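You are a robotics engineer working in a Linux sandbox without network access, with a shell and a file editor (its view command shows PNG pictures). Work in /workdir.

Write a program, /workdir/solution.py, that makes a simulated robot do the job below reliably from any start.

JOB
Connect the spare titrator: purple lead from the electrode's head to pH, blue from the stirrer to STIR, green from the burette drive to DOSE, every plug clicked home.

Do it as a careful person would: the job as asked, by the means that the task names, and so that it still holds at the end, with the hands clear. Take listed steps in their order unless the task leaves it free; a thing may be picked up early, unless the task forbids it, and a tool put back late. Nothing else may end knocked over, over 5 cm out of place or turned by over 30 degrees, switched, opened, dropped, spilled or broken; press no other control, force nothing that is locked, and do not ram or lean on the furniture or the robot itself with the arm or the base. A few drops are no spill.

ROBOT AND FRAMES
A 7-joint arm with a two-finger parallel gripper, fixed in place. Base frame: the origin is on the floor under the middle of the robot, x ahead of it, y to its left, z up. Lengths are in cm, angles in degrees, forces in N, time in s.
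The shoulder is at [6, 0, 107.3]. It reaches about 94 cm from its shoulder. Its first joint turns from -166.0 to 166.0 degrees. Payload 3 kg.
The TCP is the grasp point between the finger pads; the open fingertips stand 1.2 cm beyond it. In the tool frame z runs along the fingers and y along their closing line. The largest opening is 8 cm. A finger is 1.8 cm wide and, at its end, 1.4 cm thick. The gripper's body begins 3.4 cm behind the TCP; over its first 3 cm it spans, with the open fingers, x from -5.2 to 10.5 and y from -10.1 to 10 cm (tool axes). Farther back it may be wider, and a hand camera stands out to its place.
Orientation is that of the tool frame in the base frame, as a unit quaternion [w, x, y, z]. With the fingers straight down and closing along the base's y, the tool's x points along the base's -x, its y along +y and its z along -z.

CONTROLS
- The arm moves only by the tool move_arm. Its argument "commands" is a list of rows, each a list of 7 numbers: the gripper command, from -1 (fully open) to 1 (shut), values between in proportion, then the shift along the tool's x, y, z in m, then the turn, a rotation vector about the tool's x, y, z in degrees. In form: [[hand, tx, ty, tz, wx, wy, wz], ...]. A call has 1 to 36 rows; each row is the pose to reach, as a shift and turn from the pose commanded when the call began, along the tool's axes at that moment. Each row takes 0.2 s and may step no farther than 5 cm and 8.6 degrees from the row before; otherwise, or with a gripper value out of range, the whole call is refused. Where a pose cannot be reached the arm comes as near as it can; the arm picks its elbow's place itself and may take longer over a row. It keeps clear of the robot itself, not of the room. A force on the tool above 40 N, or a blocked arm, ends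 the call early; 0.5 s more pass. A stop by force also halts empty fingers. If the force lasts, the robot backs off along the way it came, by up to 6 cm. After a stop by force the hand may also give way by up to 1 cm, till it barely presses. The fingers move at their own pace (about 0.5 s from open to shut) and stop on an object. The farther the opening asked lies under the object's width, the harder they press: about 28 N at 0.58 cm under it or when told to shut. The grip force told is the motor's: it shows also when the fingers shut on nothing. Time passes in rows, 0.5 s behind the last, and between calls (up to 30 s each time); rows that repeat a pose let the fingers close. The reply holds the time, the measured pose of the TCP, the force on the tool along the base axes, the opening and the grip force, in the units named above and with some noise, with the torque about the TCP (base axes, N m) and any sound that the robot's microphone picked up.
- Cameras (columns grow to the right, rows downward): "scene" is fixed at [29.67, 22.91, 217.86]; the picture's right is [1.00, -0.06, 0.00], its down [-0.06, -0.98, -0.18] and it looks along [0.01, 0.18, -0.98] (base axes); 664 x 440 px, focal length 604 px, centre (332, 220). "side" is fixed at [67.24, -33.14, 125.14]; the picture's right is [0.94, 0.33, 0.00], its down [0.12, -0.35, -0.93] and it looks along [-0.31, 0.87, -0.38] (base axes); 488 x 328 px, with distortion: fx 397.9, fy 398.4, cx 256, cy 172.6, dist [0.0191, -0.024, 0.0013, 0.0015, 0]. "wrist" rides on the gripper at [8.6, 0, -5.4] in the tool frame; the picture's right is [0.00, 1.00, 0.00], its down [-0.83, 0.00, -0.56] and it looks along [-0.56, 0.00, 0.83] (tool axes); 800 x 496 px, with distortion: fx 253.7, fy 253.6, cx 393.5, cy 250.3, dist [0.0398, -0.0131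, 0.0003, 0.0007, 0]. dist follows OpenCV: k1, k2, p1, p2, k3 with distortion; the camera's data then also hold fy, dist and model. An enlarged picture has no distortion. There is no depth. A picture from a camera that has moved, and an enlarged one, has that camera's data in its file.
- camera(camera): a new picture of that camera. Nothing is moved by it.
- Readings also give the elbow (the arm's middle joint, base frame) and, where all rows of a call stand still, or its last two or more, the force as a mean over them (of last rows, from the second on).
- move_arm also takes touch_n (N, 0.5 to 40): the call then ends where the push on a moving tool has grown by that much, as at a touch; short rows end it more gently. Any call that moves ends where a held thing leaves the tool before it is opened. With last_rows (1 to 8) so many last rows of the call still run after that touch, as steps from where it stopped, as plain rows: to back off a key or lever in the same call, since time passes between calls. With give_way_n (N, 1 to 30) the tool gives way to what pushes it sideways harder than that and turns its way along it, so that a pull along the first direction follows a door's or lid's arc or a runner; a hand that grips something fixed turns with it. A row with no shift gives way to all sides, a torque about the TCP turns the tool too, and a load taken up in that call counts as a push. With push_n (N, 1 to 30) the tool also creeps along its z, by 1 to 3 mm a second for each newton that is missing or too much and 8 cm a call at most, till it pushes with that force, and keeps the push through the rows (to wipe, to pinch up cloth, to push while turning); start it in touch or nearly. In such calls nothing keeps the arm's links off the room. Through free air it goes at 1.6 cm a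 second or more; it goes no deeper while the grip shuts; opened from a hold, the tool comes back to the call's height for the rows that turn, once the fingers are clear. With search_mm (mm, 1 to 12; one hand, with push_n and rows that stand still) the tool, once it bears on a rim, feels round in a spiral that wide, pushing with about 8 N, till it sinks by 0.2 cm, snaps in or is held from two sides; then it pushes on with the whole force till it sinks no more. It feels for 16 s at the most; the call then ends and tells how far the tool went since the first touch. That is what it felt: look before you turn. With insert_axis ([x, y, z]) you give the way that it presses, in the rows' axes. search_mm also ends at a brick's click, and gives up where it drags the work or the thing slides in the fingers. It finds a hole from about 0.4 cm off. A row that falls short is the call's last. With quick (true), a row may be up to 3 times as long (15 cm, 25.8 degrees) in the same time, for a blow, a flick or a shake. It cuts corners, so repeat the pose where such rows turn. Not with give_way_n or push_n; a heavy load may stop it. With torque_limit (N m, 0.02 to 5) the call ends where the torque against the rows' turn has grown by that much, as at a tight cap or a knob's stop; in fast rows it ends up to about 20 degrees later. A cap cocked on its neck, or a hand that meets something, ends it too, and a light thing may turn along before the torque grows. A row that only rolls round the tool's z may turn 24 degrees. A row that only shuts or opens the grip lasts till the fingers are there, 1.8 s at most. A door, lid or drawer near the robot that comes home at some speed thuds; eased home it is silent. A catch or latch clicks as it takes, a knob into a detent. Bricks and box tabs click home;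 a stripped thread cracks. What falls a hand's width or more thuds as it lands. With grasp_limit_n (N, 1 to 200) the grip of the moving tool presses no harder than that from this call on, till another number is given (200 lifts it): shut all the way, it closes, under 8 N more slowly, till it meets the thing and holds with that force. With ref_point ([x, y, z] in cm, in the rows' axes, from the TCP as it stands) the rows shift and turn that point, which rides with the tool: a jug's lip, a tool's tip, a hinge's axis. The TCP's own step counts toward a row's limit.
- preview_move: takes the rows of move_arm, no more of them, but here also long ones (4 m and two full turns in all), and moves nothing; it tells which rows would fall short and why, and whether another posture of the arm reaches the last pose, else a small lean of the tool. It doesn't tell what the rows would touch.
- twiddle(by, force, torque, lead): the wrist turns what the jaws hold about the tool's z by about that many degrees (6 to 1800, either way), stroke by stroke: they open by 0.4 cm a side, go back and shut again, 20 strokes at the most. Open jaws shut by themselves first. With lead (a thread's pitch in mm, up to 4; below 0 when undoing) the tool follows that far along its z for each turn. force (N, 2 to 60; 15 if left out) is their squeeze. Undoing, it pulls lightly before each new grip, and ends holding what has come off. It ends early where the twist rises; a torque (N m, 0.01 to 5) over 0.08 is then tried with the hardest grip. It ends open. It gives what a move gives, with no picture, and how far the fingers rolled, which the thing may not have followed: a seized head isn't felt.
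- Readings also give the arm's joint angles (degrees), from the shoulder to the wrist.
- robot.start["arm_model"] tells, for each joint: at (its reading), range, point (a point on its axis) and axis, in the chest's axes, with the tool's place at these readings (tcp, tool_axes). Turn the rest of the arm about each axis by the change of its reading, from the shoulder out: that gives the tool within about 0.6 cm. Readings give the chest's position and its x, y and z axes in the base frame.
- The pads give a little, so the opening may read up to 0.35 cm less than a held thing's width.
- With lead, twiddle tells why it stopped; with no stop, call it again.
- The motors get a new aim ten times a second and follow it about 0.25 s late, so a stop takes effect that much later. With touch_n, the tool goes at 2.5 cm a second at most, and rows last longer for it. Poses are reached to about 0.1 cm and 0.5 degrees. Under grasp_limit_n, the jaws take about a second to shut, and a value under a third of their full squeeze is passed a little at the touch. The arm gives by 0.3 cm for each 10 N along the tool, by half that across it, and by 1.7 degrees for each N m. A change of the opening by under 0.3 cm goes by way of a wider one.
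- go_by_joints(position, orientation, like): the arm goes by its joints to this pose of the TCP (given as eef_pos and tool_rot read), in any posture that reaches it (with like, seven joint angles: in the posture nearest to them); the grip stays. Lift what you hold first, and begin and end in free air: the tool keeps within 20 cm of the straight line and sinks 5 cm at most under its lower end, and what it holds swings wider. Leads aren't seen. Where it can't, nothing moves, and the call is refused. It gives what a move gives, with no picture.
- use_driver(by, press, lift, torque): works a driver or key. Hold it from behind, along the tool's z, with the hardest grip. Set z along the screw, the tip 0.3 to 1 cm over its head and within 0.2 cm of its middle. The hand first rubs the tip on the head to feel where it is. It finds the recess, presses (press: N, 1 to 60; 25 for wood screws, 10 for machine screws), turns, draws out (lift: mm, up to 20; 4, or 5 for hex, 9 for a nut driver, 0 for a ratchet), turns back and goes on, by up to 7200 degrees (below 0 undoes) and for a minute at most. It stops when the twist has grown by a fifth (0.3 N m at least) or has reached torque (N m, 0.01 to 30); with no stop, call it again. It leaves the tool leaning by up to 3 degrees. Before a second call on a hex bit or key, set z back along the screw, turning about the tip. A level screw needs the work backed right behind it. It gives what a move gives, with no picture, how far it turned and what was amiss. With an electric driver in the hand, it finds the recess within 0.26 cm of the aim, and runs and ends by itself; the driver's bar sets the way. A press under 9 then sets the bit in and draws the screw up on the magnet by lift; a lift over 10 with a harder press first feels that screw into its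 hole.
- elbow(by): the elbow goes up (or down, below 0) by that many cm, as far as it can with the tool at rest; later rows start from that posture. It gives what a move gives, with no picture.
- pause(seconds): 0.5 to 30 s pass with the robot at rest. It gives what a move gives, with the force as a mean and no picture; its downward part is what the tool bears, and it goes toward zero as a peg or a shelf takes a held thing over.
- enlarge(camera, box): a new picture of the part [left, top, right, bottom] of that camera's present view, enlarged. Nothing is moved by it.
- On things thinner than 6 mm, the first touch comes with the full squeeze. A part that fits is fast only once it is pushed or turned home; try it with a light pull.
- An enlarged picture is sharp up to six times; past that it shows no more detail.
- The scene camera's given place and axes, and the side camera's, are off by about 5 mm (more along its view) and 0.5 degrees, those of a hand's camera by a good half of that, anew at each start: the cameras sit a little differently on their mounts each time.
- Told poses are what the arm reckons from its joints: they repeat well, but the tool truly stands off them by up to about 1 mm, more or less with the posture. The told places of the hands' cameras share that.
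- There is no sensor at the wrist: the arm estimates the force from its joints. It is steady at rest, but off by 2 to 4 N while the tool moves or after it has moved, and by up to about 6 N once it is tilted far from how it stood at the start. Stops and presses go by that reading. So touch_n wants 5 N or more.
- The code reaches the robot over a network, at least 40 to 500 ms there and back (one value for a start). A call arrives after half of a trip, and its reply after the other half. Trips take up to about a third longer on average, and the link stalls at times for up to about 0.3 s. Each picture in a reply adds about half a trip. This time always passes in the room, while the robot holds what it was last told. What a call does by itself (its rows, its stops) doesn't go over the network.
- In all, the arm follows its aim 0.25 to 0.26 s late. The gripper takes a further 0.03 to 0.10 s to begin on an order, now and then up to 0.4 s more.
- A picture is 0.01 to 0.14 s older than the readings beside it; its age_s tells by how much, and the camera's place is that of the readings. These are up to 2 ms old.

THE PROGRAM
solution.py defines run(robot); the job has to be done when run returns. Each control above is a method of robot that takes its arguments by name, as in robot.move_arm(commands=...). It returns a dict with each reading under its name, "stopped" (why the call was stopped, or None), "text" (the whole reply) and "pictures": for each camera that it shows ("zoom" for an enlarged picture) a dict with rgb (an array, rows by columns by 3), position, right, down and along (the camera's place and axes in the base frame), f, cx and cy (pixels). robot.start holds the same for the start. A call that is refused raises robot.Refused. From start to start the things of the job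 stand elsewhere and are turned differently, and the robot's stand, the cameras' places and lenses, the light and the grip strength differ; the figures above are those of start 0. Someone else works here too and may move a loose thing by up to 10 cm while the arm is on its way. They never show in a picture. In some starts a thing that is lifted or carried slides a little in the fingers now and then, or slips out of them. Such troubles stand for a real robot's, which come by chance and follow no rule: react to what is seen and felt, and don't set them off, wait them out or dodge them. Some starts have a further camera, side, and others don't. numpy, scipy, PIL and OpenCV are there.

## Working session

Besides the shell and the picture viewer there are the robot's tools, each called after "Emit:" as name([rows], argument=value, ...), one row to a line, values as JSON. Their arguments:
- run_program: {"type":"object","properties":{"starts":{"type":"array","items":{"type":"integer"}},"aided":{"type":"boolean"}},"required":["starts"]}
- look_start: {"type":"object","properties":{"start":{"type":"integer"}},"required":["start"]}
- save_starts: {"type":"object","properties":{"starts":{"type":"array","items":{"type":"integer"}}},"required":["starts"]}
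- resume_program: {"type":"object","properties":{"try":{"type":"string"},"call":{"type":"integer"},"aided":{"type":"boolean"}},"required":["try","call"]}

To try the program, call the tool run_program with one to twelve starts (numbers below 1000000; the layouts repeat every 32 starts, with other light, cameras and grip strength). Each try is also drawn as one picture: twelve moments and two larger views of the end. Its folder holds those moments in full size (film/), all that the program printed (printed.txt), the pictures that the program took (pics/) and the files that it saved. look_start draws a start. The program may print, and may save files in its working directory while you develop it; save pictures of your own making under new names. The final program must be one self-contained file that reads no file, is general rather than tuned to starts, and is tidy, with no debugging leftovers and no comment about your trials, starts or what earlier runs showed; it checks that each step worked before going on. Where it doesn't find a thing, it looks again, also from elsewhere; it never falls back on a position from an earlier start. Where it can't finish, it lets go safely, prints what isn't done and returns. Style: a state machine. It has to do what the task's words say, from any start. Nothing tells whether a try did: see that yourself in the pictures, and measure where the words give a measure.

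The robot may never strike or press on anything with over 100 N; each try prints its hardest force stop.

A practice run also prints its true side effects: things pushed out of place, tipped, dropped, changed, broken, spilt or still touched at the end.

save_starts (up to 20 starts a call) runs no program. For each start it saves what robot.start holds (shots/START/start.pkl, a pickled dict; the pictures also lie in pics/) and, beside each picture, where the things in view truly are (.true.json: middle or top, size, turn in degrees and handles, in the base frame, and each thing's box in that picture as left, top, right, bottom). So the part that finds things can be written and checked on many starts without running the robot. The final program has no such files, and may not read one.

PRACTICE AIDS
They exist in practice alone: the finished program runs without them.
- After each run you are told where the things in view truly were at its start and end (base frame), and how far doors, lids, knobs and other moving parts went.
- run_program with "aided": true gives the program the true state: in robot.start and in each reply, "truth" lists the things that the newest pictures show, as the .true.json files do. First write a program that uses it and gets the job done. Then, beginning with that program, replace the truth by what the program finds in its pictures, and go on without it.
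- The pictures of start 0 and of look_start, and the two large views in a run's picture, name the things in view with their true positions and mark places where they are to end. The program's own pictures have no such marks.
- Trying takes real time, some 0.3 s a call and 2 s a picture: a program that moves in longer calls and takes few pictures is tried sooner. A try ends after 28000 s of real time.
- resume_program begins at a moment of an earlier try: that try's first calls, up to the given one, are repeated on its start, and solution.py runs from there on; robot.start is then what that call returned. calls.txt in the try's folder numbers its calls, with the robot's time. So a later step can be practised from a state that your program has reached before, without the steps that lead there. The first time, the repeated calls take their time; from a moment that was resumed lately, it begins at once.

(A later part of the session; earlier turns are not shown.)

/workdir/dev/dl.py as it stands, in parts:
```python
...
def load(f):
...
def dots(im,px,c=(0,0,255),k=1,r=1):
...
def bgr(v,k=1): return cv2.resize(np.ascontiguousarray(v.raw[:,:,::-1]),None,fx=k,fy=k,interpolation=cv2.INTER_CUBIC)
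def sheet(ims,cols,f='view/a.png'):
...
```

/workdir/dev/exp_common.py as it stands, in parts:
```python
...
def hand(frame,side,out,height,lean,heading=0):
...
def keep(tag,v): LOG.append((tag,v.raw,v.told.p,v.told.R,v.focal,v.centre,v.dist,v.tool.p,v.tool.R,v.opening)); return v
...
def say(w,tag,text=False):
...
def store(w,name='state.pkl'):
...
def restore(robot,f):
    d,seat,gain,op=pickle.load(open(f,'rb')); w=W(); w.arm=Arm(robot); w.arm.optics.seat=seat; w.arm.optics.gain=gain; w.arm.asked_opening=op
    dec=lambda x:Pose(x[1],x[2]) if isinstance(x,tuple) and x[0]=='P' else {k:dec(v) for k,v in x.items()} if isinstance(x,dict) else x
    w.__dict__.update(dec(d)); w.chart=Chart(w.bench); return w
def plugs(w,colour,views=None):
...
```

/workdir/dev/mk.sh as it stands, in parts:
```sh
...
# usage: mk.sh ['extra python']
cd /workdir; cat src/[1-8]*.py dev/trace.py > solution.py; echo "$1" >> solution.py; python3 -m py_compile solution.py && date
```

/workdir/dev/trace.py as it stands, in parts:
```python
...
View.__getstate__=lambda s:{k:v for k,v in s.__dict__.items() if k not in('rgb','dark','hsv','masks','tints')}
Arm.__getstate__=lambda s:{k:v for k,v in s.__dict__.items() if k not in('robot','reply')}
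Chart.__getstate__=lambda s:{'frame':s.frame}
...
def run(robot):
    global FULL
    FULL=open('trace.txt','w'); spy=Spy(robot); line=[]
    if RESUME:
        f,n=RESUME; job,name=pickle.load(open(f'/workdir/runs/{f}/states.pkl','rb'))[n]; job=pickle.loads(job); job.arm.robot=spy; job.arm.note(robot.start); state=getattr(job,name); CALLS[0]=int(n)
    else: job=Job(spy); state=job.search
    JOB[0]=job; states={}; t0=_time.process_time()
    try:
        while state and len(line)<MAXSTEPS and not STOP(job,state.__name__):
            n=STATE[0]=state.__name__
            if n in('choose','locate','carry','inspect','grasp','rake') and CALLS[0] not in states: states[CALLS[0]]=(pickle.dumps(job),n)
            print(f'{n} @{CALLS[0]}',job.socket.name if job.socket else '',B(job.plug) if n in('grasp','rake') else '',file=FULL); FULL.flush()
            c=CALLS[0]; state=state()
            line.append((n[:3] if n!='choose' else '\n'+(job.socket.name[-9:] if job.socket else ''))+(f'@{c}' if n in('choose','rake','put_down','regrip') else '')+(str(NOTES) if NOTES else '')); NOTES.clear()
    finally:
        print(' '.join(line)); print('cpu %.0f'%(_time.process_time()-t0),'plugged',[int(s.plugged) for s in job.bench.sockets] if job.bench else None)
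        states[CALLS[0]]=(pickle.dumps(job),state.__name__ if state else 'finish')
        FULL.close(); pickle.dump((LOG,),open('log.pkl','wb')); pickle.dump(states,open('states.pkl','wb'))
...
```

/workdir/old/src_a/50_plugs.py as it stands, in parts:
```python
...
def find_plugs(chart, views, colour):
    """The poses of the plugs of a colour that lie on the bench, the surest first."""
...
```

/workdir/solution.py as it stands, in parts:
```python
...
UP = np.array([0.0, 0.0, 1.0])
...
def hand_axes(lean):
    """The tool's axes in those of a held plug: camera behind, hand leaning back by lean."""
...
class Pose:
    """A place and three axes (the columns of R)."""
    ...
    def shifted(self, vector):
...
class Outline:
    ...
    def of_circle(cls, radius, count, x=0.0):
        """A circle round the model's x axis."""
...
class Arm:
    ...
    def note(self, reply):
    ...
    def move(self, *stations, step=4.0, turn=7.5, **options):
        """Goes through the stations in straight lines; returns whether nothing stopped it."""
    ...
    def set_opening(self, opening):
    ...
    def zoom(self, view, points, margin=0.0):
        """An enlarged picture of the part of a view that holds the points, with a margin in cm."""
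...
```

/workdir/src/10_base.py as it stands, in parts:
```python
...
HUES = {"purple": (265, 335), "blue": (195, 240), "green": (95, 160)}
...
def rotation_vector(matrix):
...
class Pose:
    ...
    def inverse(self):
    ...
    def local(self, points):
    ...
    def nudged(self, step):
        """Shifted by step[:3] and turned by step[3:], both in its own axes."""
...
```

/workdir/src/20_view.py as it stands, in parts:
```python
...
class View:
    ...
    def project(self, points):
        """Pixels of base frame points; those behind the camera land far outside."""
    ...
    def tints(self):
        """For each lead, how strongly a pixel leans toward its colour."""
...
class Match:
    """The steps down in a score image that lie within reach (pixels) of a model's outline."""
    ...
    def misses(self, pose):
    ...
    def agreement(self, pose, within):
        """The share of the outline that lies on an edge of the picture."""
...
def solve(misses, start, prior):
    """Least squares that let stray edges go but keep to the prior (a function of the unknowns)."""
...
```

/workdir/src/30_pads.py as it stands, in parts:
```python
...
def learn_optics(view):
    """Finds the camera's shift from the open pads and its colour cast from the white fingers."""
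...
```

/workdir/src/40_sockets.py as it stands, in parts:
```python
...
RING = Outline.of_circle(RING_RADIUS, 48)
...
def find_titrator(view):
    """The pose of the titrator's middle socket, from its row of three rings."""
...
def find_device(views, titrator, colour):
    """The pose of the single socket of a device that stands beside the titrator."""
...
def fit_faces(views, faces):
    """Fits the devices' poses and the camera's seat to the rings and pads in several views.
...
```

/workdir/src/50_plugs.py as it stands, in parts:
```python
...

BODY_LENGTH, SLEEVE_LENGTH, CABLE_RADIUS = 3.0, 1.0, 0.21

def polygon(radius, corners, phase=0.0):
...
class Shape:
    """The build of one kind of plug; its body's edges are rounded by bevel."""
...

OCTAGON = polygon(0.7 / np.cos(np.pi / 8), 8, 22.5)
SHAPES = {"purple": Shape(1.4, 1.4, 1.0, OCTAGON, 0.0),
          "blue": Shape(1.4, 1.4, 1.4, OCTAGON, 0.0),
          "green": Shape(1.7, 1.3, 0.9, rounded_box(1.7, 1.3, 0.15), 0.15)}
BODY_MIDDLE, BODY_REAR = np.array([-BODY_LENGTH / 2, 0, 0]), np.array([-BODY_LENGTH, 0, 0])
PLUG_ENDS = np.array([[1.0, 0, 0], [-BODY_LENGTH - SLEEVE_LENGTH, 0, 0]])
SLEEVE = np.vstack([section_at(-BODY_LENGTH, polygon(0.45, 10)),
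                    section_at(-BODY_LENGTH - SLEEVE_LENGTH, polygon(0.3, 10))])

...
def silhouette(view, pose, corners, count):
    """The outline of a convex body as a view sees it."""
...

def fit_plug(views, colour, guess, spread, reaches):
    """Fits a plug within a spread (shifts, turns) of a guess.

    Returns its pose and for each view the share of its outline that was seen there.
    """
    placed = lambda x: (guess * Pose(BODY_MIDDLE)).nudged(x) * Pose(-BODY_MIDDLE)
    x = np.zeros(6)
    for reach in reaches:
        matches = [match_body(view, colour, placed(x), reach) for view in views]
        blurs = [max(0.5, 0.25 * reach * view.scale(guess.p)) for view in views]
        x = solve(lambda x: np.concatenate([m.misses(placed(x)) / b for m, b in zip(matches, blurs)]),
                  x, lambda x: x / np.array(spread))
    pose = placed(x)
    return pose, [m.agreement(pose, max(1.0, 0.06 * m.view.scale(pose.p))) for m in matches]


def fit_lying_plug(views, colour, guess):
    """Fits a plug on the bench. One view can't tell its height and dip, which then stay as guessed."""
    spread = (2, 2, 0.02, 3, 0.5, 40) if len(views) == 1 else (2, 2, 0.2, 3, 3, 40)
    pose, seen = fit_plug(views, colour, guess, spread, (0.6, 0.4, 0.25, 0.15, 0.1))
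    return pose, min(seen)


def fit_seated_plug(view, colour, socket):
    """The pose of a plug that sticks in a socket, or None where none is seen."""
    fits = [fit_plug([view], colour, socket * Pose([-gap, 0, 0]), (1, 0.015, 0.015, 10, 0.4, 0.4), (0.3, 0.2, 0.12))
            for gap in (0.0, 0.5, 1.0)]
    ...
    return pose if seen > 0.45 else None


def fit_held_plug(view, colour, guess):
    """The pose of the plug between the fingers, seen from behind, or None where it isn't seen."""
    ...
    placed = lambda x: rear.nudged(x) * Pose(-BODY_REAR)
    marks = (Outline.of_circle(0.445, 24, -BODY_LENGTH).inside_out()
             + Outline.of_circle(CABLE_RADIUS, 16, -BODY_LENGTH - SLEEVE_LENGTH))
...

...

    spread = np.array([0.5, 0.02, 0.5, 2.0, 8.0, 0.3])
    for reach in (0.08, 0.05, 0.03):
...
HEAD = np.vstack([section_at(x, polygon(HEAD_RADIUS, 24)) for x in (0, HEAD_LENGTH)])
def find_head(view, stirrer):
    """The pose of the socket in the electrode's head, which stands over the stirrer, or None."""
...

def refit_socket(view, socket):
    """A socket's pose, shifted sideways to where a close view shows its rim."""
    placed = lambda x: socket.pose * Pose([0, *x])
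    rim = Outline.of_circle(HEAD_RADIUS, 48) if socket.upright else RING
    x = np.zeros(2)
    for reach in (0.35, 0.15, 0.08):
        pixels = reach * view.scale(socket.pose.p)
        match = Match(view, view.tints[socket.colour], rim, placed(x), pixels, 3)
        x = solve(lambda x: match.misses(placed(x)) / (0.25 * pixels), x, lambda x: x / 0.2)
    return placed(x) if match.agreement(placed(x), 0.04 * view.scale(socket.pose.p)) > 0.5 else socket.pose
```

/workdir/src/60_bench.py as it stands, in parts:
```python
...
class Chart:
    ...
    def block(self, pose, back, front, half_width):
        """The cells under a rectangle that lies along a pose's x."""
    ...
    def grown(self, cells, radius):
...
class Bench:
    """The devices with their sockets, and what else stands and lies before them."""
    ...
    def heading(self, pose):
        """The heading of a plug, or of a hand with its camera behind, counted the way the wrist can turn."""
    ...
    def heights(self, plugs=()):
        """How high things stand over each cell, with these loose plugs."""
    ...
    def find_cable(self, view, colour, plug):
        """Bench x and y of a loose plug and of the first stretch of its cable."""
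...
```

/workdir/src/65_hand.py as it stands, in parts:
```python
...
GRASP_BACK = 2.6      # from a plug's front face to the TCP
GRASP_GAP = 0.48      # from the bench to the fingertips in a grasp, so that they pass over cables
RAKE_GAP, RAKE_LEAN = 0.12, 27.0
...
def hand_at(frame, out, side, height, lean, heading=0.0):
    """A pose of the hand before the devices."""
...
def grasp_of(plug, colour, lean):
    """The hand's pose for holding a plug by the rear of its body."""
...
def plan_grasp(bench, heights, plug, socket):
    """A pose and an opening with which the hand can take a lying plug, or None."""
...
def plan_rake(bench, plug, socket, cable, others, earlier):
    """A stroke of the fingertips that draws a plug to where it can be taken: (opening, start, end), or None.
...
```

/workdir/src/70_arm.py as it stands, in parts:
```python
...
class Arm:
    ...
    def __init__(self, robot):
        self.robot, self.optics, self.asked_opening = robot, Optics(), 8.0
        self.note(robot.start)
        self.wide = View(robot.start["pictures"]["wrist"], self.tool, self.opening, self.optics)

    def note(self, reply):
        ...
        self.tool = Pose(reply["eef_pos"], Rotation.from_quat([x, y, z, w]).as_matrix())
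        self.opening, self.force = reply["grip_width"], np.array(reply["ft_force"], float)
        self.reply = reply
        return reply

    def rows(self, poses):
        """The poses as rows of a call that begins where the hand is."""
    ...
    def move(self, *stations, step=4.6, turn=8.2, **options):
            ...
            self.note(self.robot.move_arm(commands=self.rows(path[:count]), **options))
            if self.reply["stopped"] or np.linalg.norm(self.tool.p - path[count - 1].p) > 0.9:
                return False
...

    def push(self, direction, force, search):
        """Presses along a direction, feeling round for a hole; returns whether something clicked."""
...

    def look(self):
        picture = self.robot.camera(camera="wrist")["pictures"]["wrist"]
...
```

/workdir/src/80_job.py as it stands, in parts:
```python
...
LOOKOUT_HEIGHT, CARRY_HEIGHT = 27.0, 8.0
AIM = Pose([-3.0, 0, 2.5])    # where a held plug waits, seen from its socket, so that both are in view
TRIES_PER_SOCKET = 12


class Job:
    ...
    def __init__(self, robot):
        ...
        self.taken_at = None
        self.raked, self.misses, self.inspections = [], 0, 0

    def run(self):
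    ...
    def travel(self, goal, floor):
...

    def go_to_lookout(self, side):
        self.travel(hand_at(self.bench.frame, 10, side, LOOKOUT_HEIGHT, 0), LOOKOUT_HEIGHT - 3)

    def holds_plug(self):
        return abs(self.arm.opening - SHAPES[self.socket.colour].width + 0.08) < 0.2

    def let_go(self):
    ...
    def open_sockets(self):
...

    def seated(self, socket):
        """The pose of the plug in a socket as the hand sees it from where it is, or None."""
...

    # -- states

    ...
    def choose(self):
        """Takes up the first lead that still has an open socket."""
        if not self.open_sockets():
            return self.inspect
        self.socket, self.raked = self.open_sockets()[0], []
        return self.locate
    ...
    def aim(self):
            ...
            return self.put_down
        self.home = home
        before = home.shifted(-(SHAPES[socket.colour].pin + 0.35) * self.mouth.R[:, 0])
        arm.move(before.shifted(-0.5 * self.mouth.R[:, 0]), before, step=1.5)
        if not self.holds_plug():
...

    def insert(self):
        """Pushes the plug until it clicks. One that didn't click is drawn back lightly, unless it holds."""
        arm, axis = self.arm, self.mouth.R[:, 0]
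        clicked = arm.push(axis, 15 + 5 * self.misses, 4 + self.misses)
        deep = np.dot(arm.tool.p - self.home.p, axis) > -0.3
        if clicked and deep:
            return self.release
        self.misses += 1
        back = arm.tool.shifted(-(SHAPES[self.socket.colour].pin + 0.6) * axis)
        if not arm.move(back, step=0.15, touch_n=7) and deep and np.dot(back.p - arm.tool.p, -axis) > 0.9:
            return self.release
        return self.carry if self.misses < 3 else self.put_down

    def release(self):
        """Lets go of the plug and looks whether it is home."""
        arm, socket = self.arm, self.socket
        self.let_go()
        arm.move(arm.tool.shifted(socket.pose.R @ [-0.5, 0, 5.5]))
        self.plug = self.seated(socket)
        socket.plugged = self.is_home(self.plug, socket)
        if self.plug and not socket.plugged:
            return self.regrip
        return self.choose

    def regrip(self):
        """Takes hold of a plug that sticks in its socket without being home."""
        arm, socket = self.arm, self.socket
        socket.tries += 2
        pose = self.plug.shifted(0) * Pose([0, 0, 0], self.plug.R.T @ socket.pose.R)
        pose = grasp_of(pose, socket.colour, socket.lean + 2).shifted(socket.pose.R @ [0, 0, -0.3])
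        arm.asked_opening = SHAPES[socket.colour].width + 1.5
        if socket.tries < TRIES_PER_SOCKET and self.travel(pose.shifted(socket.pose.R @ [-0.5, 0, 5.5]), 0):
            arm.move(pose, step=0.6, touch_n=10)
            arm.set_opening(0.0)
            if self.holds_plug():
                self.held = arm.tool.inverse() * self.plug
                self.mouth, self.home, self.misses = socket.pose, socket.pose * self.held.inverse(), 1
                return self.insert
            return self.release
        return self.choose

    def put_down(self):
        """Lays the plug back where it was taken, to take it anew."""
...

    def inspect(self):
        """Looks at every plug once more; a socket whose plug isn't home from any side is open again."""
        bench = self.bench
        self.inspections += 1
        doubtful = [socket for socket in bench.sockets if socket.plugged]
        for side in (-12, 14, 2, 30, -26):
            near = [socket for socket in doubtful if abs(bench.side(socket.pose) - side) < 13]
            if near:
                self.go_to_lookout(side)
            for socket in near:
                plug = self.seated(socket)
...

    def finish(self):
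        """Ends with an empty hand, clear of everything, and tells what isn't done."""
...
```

View /workdir/view/a.png

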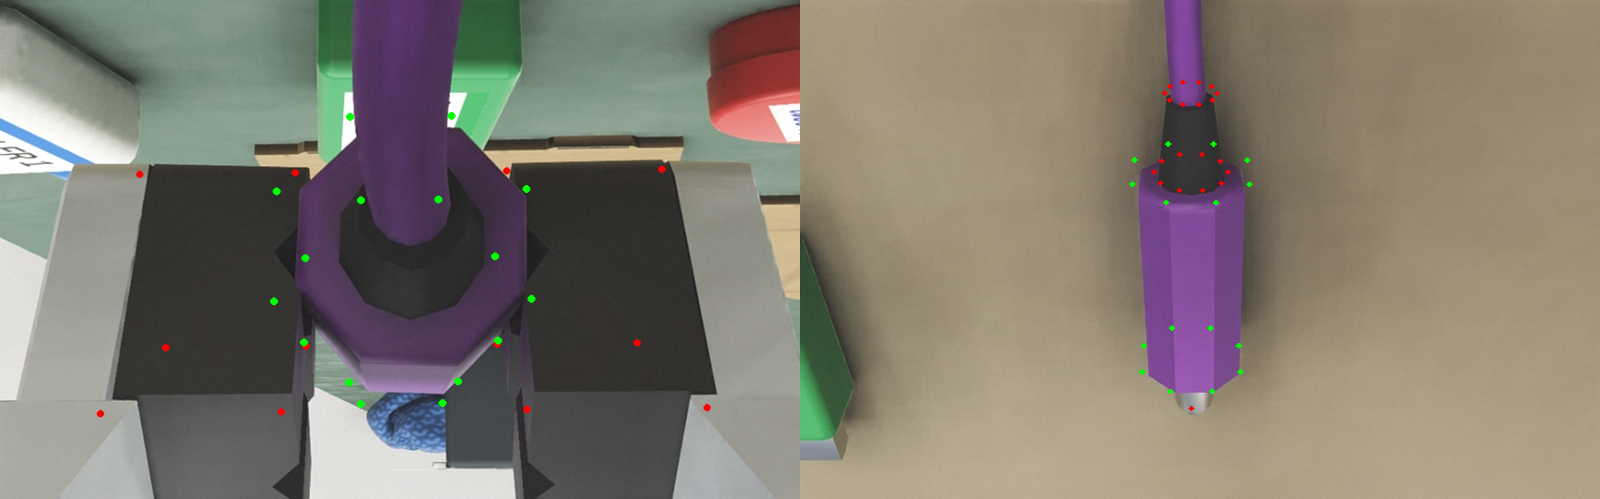

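```bash
cd /workdir && python3 - <<'EOF'
p='src/50_plugs.py'; s=open(p).read()
s=s.replace('OCTAGON = polygon(0.7 / np.cos(np.pi / 8), 8, 22.5)','OCTAGON = polygon(0.7, 8, 22.5)')
s=s.replace('Shape(1.4, 1.4, 1.0, OCTAGON, 0.0)','Shape(1.293, 1.293, 1.0, OCTAGON, 0.04)').replace('Shape(1.4, 1.4, 1.4, OCTAGON, 0.0)','Shape(1.293, 1.293, 1.4, OCTAGON, 0.04)')
s=s.replace('polygon(0.45, 10)','polygon(0.42, 10)').replace('polygon(0.3, 10)','polygon(0.28, 10)').replace('of_circle(0.445,','of_circle(0.41,').replace('3.0, 1.0, 0.21','3.0, 1.0, 0.2')
s=s.replace('np.array([0.5, 0.02, 0.5, 2.0, 8.0, 0.3])','np.array([0.4, 0.1, 0.5, 2.0, 8.0, 0.3])')
open(p,'w').write(s)
EOF
python3 dev/t_off.py; cat > dev/exp3.py <<'EOF'
def run(robot):
    w=restore(robot,'/workdir/runs/013_start8/state.pkl'); arm=w.arm; b=w.bench
    s=w.faces['titrator']*Pose([0,5,0])
    def side(tag):
        arm.move(hand(b,7,7,18,10,-30),hand(b,7,2,18,0,-80)); keep(tag,arm.zoom(s([-1.5,0,0]),2))
        arm.move(hand(b,5,7,18,20,-10))
    def grip():
        arm.asked_opening=3; g=s*Pose([-3.0,0,0.75],hand_axes(33)); arm.move(g.shifted(4*UP),g,step=3); arm.set_opening(0); say(w,'grip')
    try:
        side('before'); grip(); keep('g0',arm.zoom(s([-3,0,0]),1.3))
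        print(arm.push(s.R[:,0],25,3),arm.reply.get('heard'),arm.reply.get('the tool went since the first touch')); say(w,'push')
        arm.set_opening(3); say(w,'open'); arm.move(arm.tool.shifted(5*UP)); side('after'); grip()
        g=arm.tool
        for k in range(1,8):
            arm.note(robot.move_arm(commands=[[1,*(-0.002*s.R[:,0]@arm.tool.R).tolist(),0,0,0]]*2)); say(w,'pull %s'%arm.reply.get('heard'))
        for k in range(1,10):
            arm.note(robot.move_arm(commands=[[1,*(0.002*s.R[:,0]@arm.tool.R).tolist(),0,0,0]]*2)); say(w,'in %s'%arm.reply.get('heard'))
    finally: store(w)
EOF
cat src/[1-7]*.py dev/exp_common.py dev/exp3.py | sed 's/; w.chart=Chart(w.bench); return w/; return w/' > solution.py
```

```text
liftedz [-0.31, 0.06, -0.02] [1.8, -0.6, 0.1] 0.11020207405090332
frontz [-0.39, 0.01, 0.15] [1.8, -2.5, 0.0] 0.08674788475036621
inz [-0.36, 0.01, -0.02] [2.2, -0.6, -0.1] 0.10420560836791992
[-0.41, -0.06, 0.01] [9.7, -0.2, 0.1] [np.float64(0.7551020408163265)]
[-0.41, -0.06, 0.01] [9.8, -0.2, 0.1] [np.float64(0.7755102040816326)]
[-0.42, -0.07, 0.02] [3.2, -0.4, 0.0] [np.float64(0.8367346938775511)]
```

Emit:
resume_program(try="013_start8", call=33, aided=true)

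```text
start 8: the program ran to its end; ended at 96 s after 30 calls; force stops 0; side effects: leads purpleb is still touched; picture: runs/015_start8/film.png
truly, at the start (base frame, cm): green lead middle [32.1, 23.1, 74.3]; green plug middle [17.3, 39.9, 74.6], turned 41.0 degrees; green plug middle [46.6, 5.9, 74.6], turned -139.0 degrees; blue lead middle [32.8, 42.2, 74.3]; blue plug middle [17.8, 59.3, 74.7], turned 41.0 degrees; blue plug middle [47.4, 24.9, 74.7], turned -139.0 degrees; purple lead middle [34.5, 29.3, 74.3]; purple plug middle [18.1, 47.4, 74.7], turned 41.0 degrees; purple plug middle [50.5, 10.8, 74.7], turned -139.0 degrees; square titrant bottle middle [7.6, 62.1, 78.4], turned -45.0 degrees; vent filter middle [13.4, 68.8, 76.8], turned -45.0 degrees
truly, at the end (base frame, cm): green lead middle [32.0, 23.0, 74.3]; green plug middle [17.3, 39.9, 74.6], turned 41.0 degrees; green plug middle [46.6, 5.9, 74.6], turned -139.0 degrees; blue lead middle [32.8, 42.2, 74.3]; blue plug middle [17.8, 59.3, 74.7], turned 41.0 degrees; blue plug middle [47.4, 24.9, 74.7], turned -139.0 degrees; purple lead middle [27.3, 34.7, 76.3]; purple plug middle [15.3, 50.5, 74.7], turned 42.0 degrees; purple plug middle [37.3, 38.8, 79.0], turned -46.0 degrees; square titrant bottle middle [7.6, 62.1, 78.4], turned -45.0 degrees; vent filter middle [13.4, 68.8, 76.8], turned -45.0 degrees; head thumb nut middle [0.9, 56.8, 74.8], turned -45.0 degrees; valve lever middle [9.5, 71.2, 76.3], turned -45.0 degrees
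grip t 53.8 u 4.94 v 3.05 z 5.74 F [-0.7  0.7 -1.2] w 1.26 33.1 [-55, -48, 122, 139, 134, 25, -89] 
False None [0.38, 0.17, 0.24]
push t 67.5 u 4.79 v 2.63 z 5.97 F [-2.4  4.  -0.7] w 1.3 32.8 [-55, -48, 121, 139, 129, 27, -87] stopped in row 3: it sank and bears again, or is held from two sides; the commanded pose is now the measured one
open t 68.8 u 4.79 v 2.63 z 5.97 F [-0.6  4.5  0.4] w 2.99 0.1 [-55, -48, 121, 139, 129, 27, -87] 
grip t 78.9 u 5.02 v 2.97 z 5.74 F [-0.3  3.1 -0.6] w 1.3 32.2 [-56, -47, 123, 138, 134, 23, -90] 
pull None t 79.9 u 5.01 v 2.97 z 5.74 F [ 3.8  2.5 -0.9] w 1.3 33.1 [-56, -47, 123, 138, 135, 23, -90] 
pull None t 81.0 u 4.99 v 3.05 z 5.72 F [ 7.9  3.  -1.8] w 1.3 32.2 [-56, -47, 123, 138, 135, 24, -91] 
pull None t 82.1 u 5.02 v 3.23 z 5.74 F [10.   0.9  0.1] w 1.3 33.4 [-55, -47, 122, 139, 135, 24, -91] 
pull pop t 83.1 u 5.01 v 3.71 z 5.75 F [1.8 1.8 0.5] w 1.3 33.0 [-55, -47, 122, 139, 136, 24, -91] 
pull None t 84.2 u 5.04 v 3.97 z 5.76 F [-1.8  3.3  0.3] w 1.3 33.3 [-54, -47, 122, 140, 136, 24, -91] 
pull None t 85.4 u 5.02 v 4.20 z 5.77 F [-2.   2.8  0.7] w 1.3 33.4 [-54, -47, 122, 140, 136, 24, -91] 
pull None t 86.4 u 5.05 v 4.35 z 5.77 F [ 0.4  1.1 -2.3] w 1.3 32.9 [-54, -47, 122, 140, 136, 24, -91] 
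in None t 87.5 u 5.04 v 4.21 z 5.77 F [-3.2  3.2 -1.6] w 1.3 32.7 [-54, -47, 122, 140, 136, 24, -91] 
in None t 88.6 u 5.07 v 3.98 z 5.75 F [-1.6  2.  -0.3] w 1.3 33.4 [-54, -47, 122, 140, 136, 24, -91] 
in None t 89.6 u 5.01 v 3.79 z 5.77 F [-2.   1.8 -0.2] w 1.3 33.0 [-54, -47, 122, 140, 135, 24, -91] 
in None t 90.7 u 4.98 v 3.64 z 5.77 F [-2.8  2.9 -0.9] w 1.3 33.2 [-55, -47, 122, 139, 135, 24, -90] 
in None t 91.8 u 4.98 v 3.52 z 5.79 F [-7.6  1.1 -0.9] w 1.3 32.8 [-55, -47, 122, 139, 135, 24, -90] 
in None t 93.0 u 4.99 v 3.39 z 5.79 F [-9.   2.  -0.5] w 1.3 32.7 [-55, -47, 122, 139, 134, 24, -90] 
in None t 94.0 u 4.99 v 3.35 z 5.77 F [-14.1   2.   -1.7] w 1.3 33.4 [-55, -47, 123, 139, 134, 23, -90] 
in snap t 95.1 u 4.99 v 3.01 z 5.78 F [-10.7   2.2  -1.2] w 1.3 33.1 [-56, -47, 123, 138, 134, 23, -90] 
in None t 96.2 u 4.99 v 2.94 z 5.78 F [-12.8   1.4  -0.9] w 1.3 33.1 [-56, -47, 123, 138, 134, 23, -89]
```

```bash
cd /workdir && cat > dev/t_off3.py <<'EOF'
exec(open('dev/dl.py').read())
V,o,T=load('runs/015_start8/log.pkl'); d,o.seat,o.gain,_=pickle.load(open('runs/013_start8/state.pkl','rb'))
def rel(a,b):
    d=a.inverse()*b; return '%s %s'%(d.p.round(2).tolist(),rotation_vector(d.R).round(1).tolist())
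s=Pose(*d['faces']['titrator'][1:])*Pose([0,5,0]); ims=[]
for v in V[0],V[2]:
    p=fit_seated_plug(v,'purple',s); print(v.tag,p and rel(s,p))
    im=bgr(v); dots(im,v.project(s(SHAPES['purple'].corners))); dots(im,v.project(s(SLEEVE)),(0,255,0)); dots(im,v.project(s(RING.points)),(255,0,0)); ims.append(im)
sheet(ims,2)
EOF
python3 dev/t_off3.py
```

```text
before [-0.25, -0.06, 0.03] [-14.6, -0.4, -0.7]
after None
```

View /workdir/view/a.png

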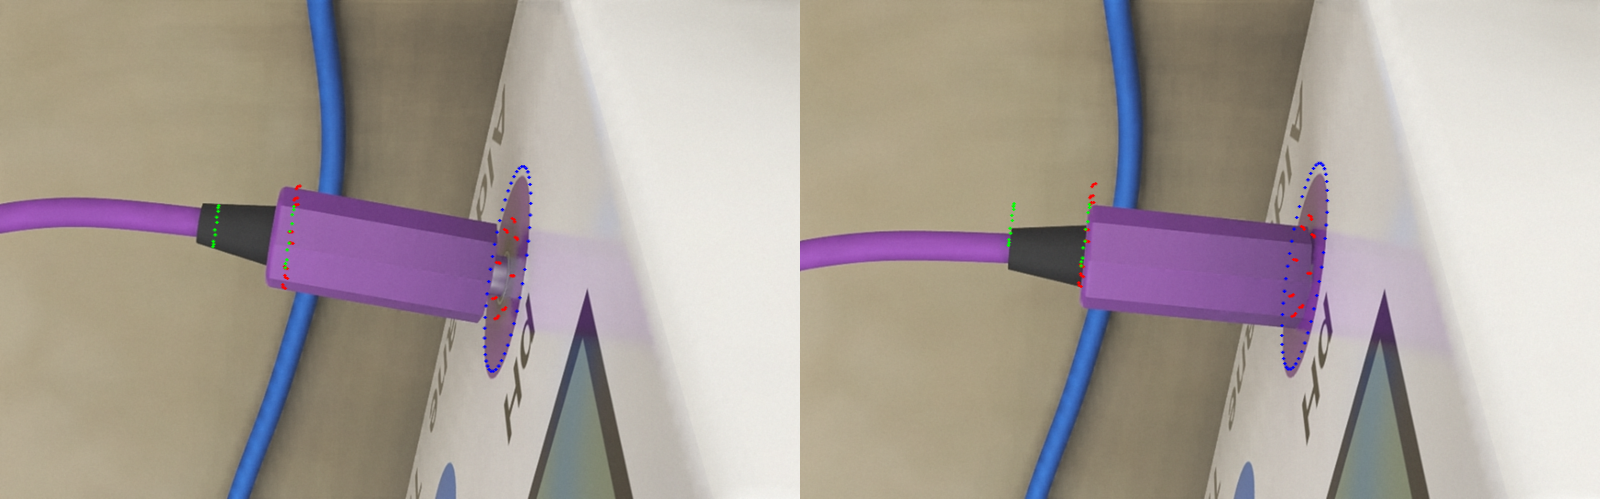

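```bash
cd /workdir && python3 - <<'EOF'
def edit(p,*pairs):
    s=open(p).read()
    for a,b in pairs:
        assert s.count(a)==1,(p,a,s.count(a)); s=s.replace(a,b)
    open(p,'w').write(s)
def cut(p,a,b,new):
    s=open(p).read(); i=s.index(a); j=s.index(b,i) if b else len(s); open(p,'w').write(s[:i]+new+s[j:])
open('dev/ed.py','w').write('''def edit(p,*pairs):
    s=open(p).read()
    for a,b in pairs:
        assert s.count(a)==1,(p,a,s.count(a)); s=s.replace(a,b)
    open(p,'w').write(s)
def cut(p,a,b,new):
    s=open(p).read(); i=s.index(a); j=s.index(b,i) if b else len(s); open(p,'w').write(s[:i]+new+s[j:])
''')
p='src/50_plugs.py'
edit(p,('''def fit_plug(views, colour, guess, spread, reaches):
    """Fits a plug within a spread (shifts, turns) of a guess.''','''def fit_plug(views, colour, guess, pivot, spread, reaches):
    """Fits a plug within a spread of a guess: shifts, and turns about a pivot.'''),
('(guess * Pose(BODY_MIDDLE)).nudged(x) * Pose(-BODY_MIDDLE)','(guess * Pose(pivot)).nudged(x) * Pose(-pivot)'),
('fit_plug(views, colour, guess, spread, (0.6','fit_plug(views, colour, guess, BODY_MIDDLE, spread, (0.6'))
cut(p,'def fit_seated_plug','def fit_held_plug','''def fit_seated_plug(view, colour, mouth):
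    """The pose of a plug that sticks in a socket, or None where none is seen."""
    fits = [fit_plug([view], colour, mouth * Pose([-gap, 0, 0]), np.zeros(3), (1, 0.04, 0.04, 12, 2, 3),
                     (0.4, 0.25, 0.15, 0.1)) for gap in (0.0, 0.5, 1.0)]
    pose, (seen,) = max(fits, key=lambda fit: fit[1])
    return pose if seen > 0.5 else None


''')
cut(p,'def refit_socket',None,'''def refit_socket(view, socket):
    """A socket's pose, shifted to where an enlarged view shows its rim."""
    placed = lambda x: socket.pose * Pose(x)
    rim = silhouette(view, socket.pose, HEAD, 64) if socket.upright else RING
    x, scale = np.zeros(3), view.scale(socket.pose.p)
    for reach in (0.35, 0.15, 0.08):
        match = Match(view, view.tints[socket.colour], rim, placed(x), reach * scale, 2)
        x = solve(lambda x: match.misses(placed(x)) / (0.3 * reach * scale), x, lambda x: x / [0.07, 0.15, 0.15])
    return placed(x) if match.agreement(placed(x), max(1.5, 0.04 * scale)) > 0.4 else socket.pose


''')
edit('src/65_hand.py',('GRASP_GAP = 0.48','GRASP_GAP = 0.44'))
p='src/70_arm.py'
edit(p,('''        self.note(robot.start)
''','''        self.sounds = ""
        self.note(robot.start)
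'''),('''        self.reply = reply
        return reply
''','''        self.stopped = bool(reply.get("stopped"))
        self.sounds += str(reply.get("heard", ""))

    def heard(self, sound):
        """Whether a sound was heard since it was last asked for."""
        heard, self.sounds = sound in self.sounds, self.sounds.replace(sound, "")
        return heard
'''),('self.reply["stopped"] or','self.stopped or'),('''        self.opening, self.force = reply["grip_width"], np.array(reply["ft_force"], float)
''','''        self.opening = reply["grip_width"]
'''))
cut(p,'    def push(','    def look','''    def press(self, goal, force, step):
        """Creeps toward a pose until the push has grown by force, and takes the load off; tells if it got there."""
        arrived = self.move(goal, step=step, touch_n=force)
        if arrived and np.linalg.norm(self.tool.p - goal.p) > 0.2:
            self.move(self.tool.shifted(self.tool.p - goal.p))
        return arrived

    def feel_in(self, direction, force, width):
        """Presses along a direction while feeling round (width in mm) for a hole."""
        self.note(self.robot.move_arm(commands=self.rows([self.tool] * 3), push_n=force, search_mm=width,
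                                      insert_axis=(direction @ self.tool.R).tolist()))

''')
p='src/80_job.py'
cut(p,'    def seated(self','    # -- states','''    def look_at_seat(self, socket, shift):
        """Looks across a socket from high up; returns the pose of the plug in it, and its gap, or (None, None)."""
        frame = self.bench.frame
        side = frame.local(socket.pose.p)[1] + shift
        self.travel(hand_at(frame, 10 if socket.upright else 3, side, LOOKOUT_HEIGHT, 0), LOOKOUT_HEIGHT)
        return self.seat(socket)

    def seat(self, socket):
        view = self.arm.zoom(socket.pose(PLUG_ENDS), 1.0)
        mouth = refit_socket(view, socket)
        plug = fit_seated_plug(view, socket.colour, mouth)
        return plug and mouth.inverse() * plug

''')
cut(p,'    def look_at_seat(self','    def seat(self','')
cut(p,'    def seat(self','    # -- states','''    def seat(self, socket):
        """The pose of the plug in a socket, in the socket's frame, as seen from where the hand is; or None."""
        view = self.arm.zoom(socket.pose(PLUG_ENDS), 1.0)
        mouth = refit_socket(view, socket)
        plug = fit_seated_plug(view, socket.colour, mouth)
        return plug and mouth.inverse() * plug

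''')
edit(p,('''    def go_to_lookout(self, side):
        self.travel(hand_at(self.bench.frame, 10, side, LOOKOUT_HEIGHT, 0), LOOKOUT_HEIGHT - 3)
''','''    def go_to_lookout(self, side, out=10.0):
        self.travel(hand_at(self.bench.frame, out, side, LOOKOUT_HEIGHT, 0), LOOKOUT_HEIGHT - 3)
'''),('''        if not self.open_sockets():
            return self.inspect
''','''        if self.arm.heard("pop"):
            self.unchecked = [socket for socket in self.bench.sockets if socket.plugged]
        if self.unchecked:
            return self.check
        if not self.open_sockets():
            return self.inspect
'''),('''        self.raked, self.misses, self.inspections = [], 0, 0
''','''        self.mouth = None                             # the socket's pose as last seen from close by
        self.raked, self.misses = [], 0
        self.unchecked, self.inspected = [], False    # sockets to be looked at; whether nothing changed since all were
'''),('''        self.home = home
        before''','''        self.home = home
        arm.heard("snap")
        before'''),("+ 0.08) < 0.2","+ 0.03) < 0.17"))
cut(p,'    def insert(self','    def put_down','''    def insert(self):
        """Slides the pin in, feeling for the hole if it meets the rim, and pushes the plug until it clicks."""
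        arm, axis = self.arm, self.mouth.R[:, 0]
        gap = lambda: np.dot(self.home.p - arm.tool.p, axis)
        pin = SHAPES[self.socket.colour].pin
        if gap() > 0.7:
            arm.move(arm.tool.shifted((gap() - 0.55) * axis), step=0.25, touch_n=9)
        if gap() > pin - 0.2:
            arm.feel_in(axis, 20, 4 + 2 * self.misses)
        if gap() < pin - 0.2 and "snap" not in arm.sounds:
            arm.press(arm.tool.shifted((gap() + 0.8) * axis), 22 + 4 * self.misses, 0.12)
        if arm.heard("snap") or gap() < 0.45:
            return self.release
        self.misses += 1
        arm.move(arm.tool.shifted((gap() - pin - 1.0) * axis), step=0.3)
        return self.carry if self.misses < 3 else self.put_down

    def release(self):
        """Lets go of the plug and draws the fingers off it."""
        self.let_go()
        self.arm.move(self.arm.tool.shifted(self.socket.pose.R @ [-0.5, 0, 5.5]))
        self.socket.plugged, self.inspected = True, False
        self.unchecked = [self.socket]
        return self.choose

    def check(self):
        """Looks across a socket, from further places if need be, to see that its plug is in and leaves no gap."""
        bench = self.bench
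        socket = self.socket = self.unchecked.pop(0)
        side, seen = bench.side(socket.pose), []
        away = 1.0 if side > 12 else -1.0
        for shift in (9 * away, -7 * away, 0):
            if shift != 9 * away or abs(bench.side(self.arm.tool) - side) > 14 or self.arm.tool.p[2] < bench.frame.p[2] + 26 or socket.upright:
                self.go_to_lookout(side + shift, 10.0 if socket.upright else 4.0)
            plug = self.seat(socket)
            if plug and plug.p[0] > -HOME_GAP:
                return self.choose
            seen += [plug] if plug else []
            if len(seen) == 2:
                break
        socket.plugged = False
        if not seen:
            return self.choose
        self.plug = socket.pose * Pose([np.mean([plug.p[0] for plug in seen]), 0, 0])
        return self.regrip

    def regrip(self):
        """Takes hold of a plug that sticks in its socket without being home."""
        arm, socket = self.arm, self.socket
        socket.tries += 3
        pose = grasp_of(self.plug, socket.colour, socket.lean + 2).shifted(socket.pose.R @ [-0.1, 0, -0.3])
        arm.asked_opening = SHAPES[socket.colour].width + 1.5
        if socket.tries < TRIES_PER_SOCKET and self.travel(pose.shifted(socket.pose.R @ [-0.5, 0, 5.5]), 22):
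            arm.move(pose, step=0.6, touch_n=10)
            arm.set_opening(0.0)
            if not self.holds_plug():
                return self.release
            self.held = arm.tool.inverse() * self.plug
            self.mouth, self.home, self.misses = socket.pose, socket.pose * self.held.inverse(), 0
            return self.insert
        return self.choose

''')
cut(p,'    def inspect(self','    def finish','''    def inspect(self):
        """Has every plug looked at once more, since the last one was handled."""
        if self.inspected:
            return self.finish
        self.inspected = True
        plugged = [socket for socket in self.bench.sockets if socket.plugged]
        self.unchecked = sorted(plugged, key=lambda socket: self.bench.side(socket.pose))
        return self.choose

''')
edit(p,('TRIES_PER_SOCKET = 12\n','TRIES_PER_SOCKET = 12\nHOME_GAP = 0.16               # the widest gap seen between a plug and its socket that counts as none\n'))
edit('dev/trace.py',("('robot','reply')","('robot',)"),("if n in('choose','locate','carry','inspect','grasp','rake')","if n in('choose','locate','carry','inspect','grasp','rake','check','aim')"),
("line.append((n[:3] if n!='choose' else '\\n'+(job.socket.name[-9:] if job.socket else ''))","line.append((n[:3] if n!='choose' else '\\n'+job.socket.name[-9:] if state==job.locate else '')"),("if n in('choose','rake','put_down','regrip')","if n in('rake','put_down','regrip') or (n=='choose' and state==job.locate)"))
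EOF
python3 dev/t_off3.py; cat > dev/t_plan.py <<'EOF'
exec(open('dev/dl.py').read())
def B(b,p):
    q=b.frame.local(p.p); return 'u%.1f v%.1f h%.0f'%(q[1],-q[0],b.heading(p))
ims=[]
for f in sorted(glob.glob('runs/01[123]*/log.pkl')):
    V,o,T=load(f); learn_optics(V[0]); t=find_titrator(V[0])
    faces={'titrator':t,'stirrer':find_device(V[1:4],t,'blue'),'drive':find_device(V[1:4],t,'green')}
    head=find_head(V[1],faces['stirrer']); faces,seen=fit_faces(V[1:7],faces); t0=time.time()
    b=Bench(faces,head,V[1:3]); print(f,head and faces['stirrer'].local(head.p).round(1),'depth',round(b.depth,1))
    im=np.repeat(np.clip(b.heights()*10+40*b.top,0,255).astype(np.uint8)[...,None],3,2)
    for v in V[1:3]:
        P={c:b.find_plugs(v,c) for c in HUES}
        for c in HUES:
            for p in P[c]:
                if (b.side(p)>0)!=(v is V[1]): continue
                s=[s for s in b.sockets if s.colour==c][0]; others=[q for k in P.values() for q in k if q is not p]
                g=plan_grasp(b,b.chart.grown(b.heights(others),0.3),p,s); t1=time.time()
                im[b.chart.block(p,-3,0,.7)]={'purple':(255,0,255),'blue':(255,80,0),'green':(0,255,0)}[c]
                if g: print('  ',c,B(b,p),'grasp',round(g[1],1)); continue
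                r=plan_rake(b,p,s,b.find_cable(v,c,p),others,[]); print('  ',c,B(b,p),'rake',r and (r[0],B(b,r[1]),B(b,r[2])),'%.1fs'%(time.time()-t1))
    ims.append(im[::-1,::-1])
sheet(ims,3)
EOF
python3 dev/t_plan.py
```

```text
before [-0.24, -0.09, 0.04] [0.7, -1.9, -0.5]
after [0.17, -0.12, 0.08] [-7.6, 0.4, 2.8]
runs/011_start0/log.pkl [ 5.2 -0.2 14.1] depth 21.5
   purple u30.9 v13.0 h92 grasp 3.5
   blue u32.3 v7.8 h91 rake (6.0, 'u27.4 v6.1 h0', 'u27.9 v17.2 h-30') 0.1s
   green u19.8 v14.7 h96 grasp 3.9
   purple u-20.4 v3.8 h-80 rake (6.0, 'u-13.5 v2.6 h0', 'u-14.0 v9.5 h30') 0.1s
   blue u-15.4 v9.4 h-91 rake (6.0, 'u-10.5 v7.7 h0', 'u-10.6 v10.9 h15') 0.1s
   green u-28.0 v10.2 h-85 grasp 3.9
runs/011_start11/log.pkl [ 5.8  0.2 13.9] depth 21.5
   purple u22.5 v2.8 h86 rake (6.0, 'u14.6 v1.7 h0', 'u14.6 v12.0 h0') 0.1s
   blue u34.2 v-1.1 h74 rake None 0.1s
   green u24.3 v17.6 h94 grasp 3.9
   purple u-29.6 v6.4 h-94 rake (6.0, 'u-24.7 v4.5 h0', 'u-24.8 v10.4 h15') 0.1s
   blue u-12.0 v12.1 h-106 rake (6.0, 'u-7.2 v7.9 h0', 'u-7.3 v13.3 h15') 0.1s
   green u-23.6 v14.8 h-87 grasp 3.9
runs/012_start12/log.pkl [ 5.5 -0.2 14. ] depth 21.6
   purple u21.3 v7.3 h85 rake (6.0, 'u16.4 v5.6 h0', 'u16.5 v8.9 h-15') 0.1s
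   blue u33.1 v8.6 h101 rake (6.0, 'u28.3 v5.1 h0', 'u28.4 v11.0 h-15') 0.1s
   green u16.5 v14.5 h88 grasp 3.9
   purple u-30.8 v11.8 h-95 grasp 3.5
   blue u-14.1 v-0.9 h-78 rake None 0.1s
   green u-31.6 v16.4 h-93 grasp 3.9
runs/012_start22/log.pkl [ 5.4 -0.  14.1] depth 21.5
   purple u22.7 v4.0 h76 rake (6.0, 'u17.8 v2.8 h0', 'u18.3 v7.2 h-30') 0.1s
   blue u33.7 v12.0 h105 rake (6.0, 'u28.9 v7.9 h0', 'u29.0 v13.3 h-15') 0.1s
   green u23.2 v17.9 h93 grasp 3.9
   purple u-29.4 v8.0 h-91 rake (6.0, 'u-24.5 v6.2 h0', 'u-24.6 v10.5 h15') 0.1s
   blue u-12.6 v-0.3 h-81 rake (0.0, 'u8.3 v3.1 h0', 'u8.3 v15.4 h0') 0.1s
   green u-24.7 v15.5 h-87 grasp 3.9
runs/012_start5/log.pkl [ 5.8 -0.1 13.8] depth 21.5
   purple u34.4 v3.3 h88 rake (6.0, 'u14.5 v2.2 h0', 'u14.5 v15.5 h0') 0.2s
   blue u30.2 v11.9 h82 grasp 3.5
   green u16.9 v15.5 h92 grasp 3.9
   purple u-17.7 v4.6 h-91 rake (6.0, 'u-12.8 v2.9 h0', 'u-13.0 v10.2 h15') 0.1s
   blue u-17.5 v18.5 h-98 grasp 3.5
   green u-31.0 v13.8 h-88 grasp 3.9
runs/012_start7/log.pkl [ 5.6  0.  14. ] depth 21.5
   purple u21.1 v13.3 h128 rake (6.0, 'u16.4 v4.2 h0', 'u16.4 v15.5 h0') 0.1s
   blue u35.2 v5.1 h97 rake (6.0, 'u28.3 v2.8 h0', 'u28.4 v11.1 h-15') 0.1s
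   green u19.7 v17.7 h92 grasp 3.9
   purple u-27.7 v2.2 h-89 rake (0.0, 'u-14.8 v0.5 h0', 'u-14.8 v15.5 h0') 0.1s
   blue u-12.2 v0.4 h-81 rake (3.0, 'u9.2 v2.8 h0', 'u9.2 v15.5 h0') 0.1s
   green u-28.3 v16.5 h-89 grasp 3.9
runs/012_start9/log.pkl [ 5.6 -0.1 13.9] depth 21.5
   purple u22.5 v5.8 h90 rake (6.0, 'u17.6 v4.3 h0', 'u18.1 v8.3 h-30') 0.1s
   blue u19.6 v13.3 h99 grasp 3.5
   green u29.5 v3.8 h88 rake (3.0, 'u23.1 v2.9 h0', 'u23.1 v12.0 h0') 0.1s
   purple u-29.2 v11.3 h-87 grasp 3.5
   blue u-27.4 v2.5 h-78 rake (6.0, 'u-17.5 v2.9 h0', 'u-17.5 v12.8 h0') 0.1s
   green u-18.5 v1.4 h-88 rake (0.0, 'u-13.6 v0.5 h0', 'u-13.6 v12.0 h0') 0.1s
runs/013_start8/log.pkl [ 5.7 -0.1 13.8] depth 21.5
   purple u26.3 v8.8 h87 rake (6.0, 'u21.4 v7.3 h0', 'u21.5 v10.5 h-15') 0.1s
   blue u34.7 v0.7 h86 rake (3.0, 'u13.3 v0.5 h0', 'u13.3 v15.5 h0') 0.1s
   green u21.5 v14.7 h86 grasp 3.9
   purple u-25.8 v12.0 h-93 grasp 3.5
   blue u-13.2 v4.2 h-95 rake (3.0, 'u-9.8 v2.9 h0', 'u-9.8 v10.2 h0') 0.1s
   green u-26.3 v18.3 h-95 grasp 3.9
```

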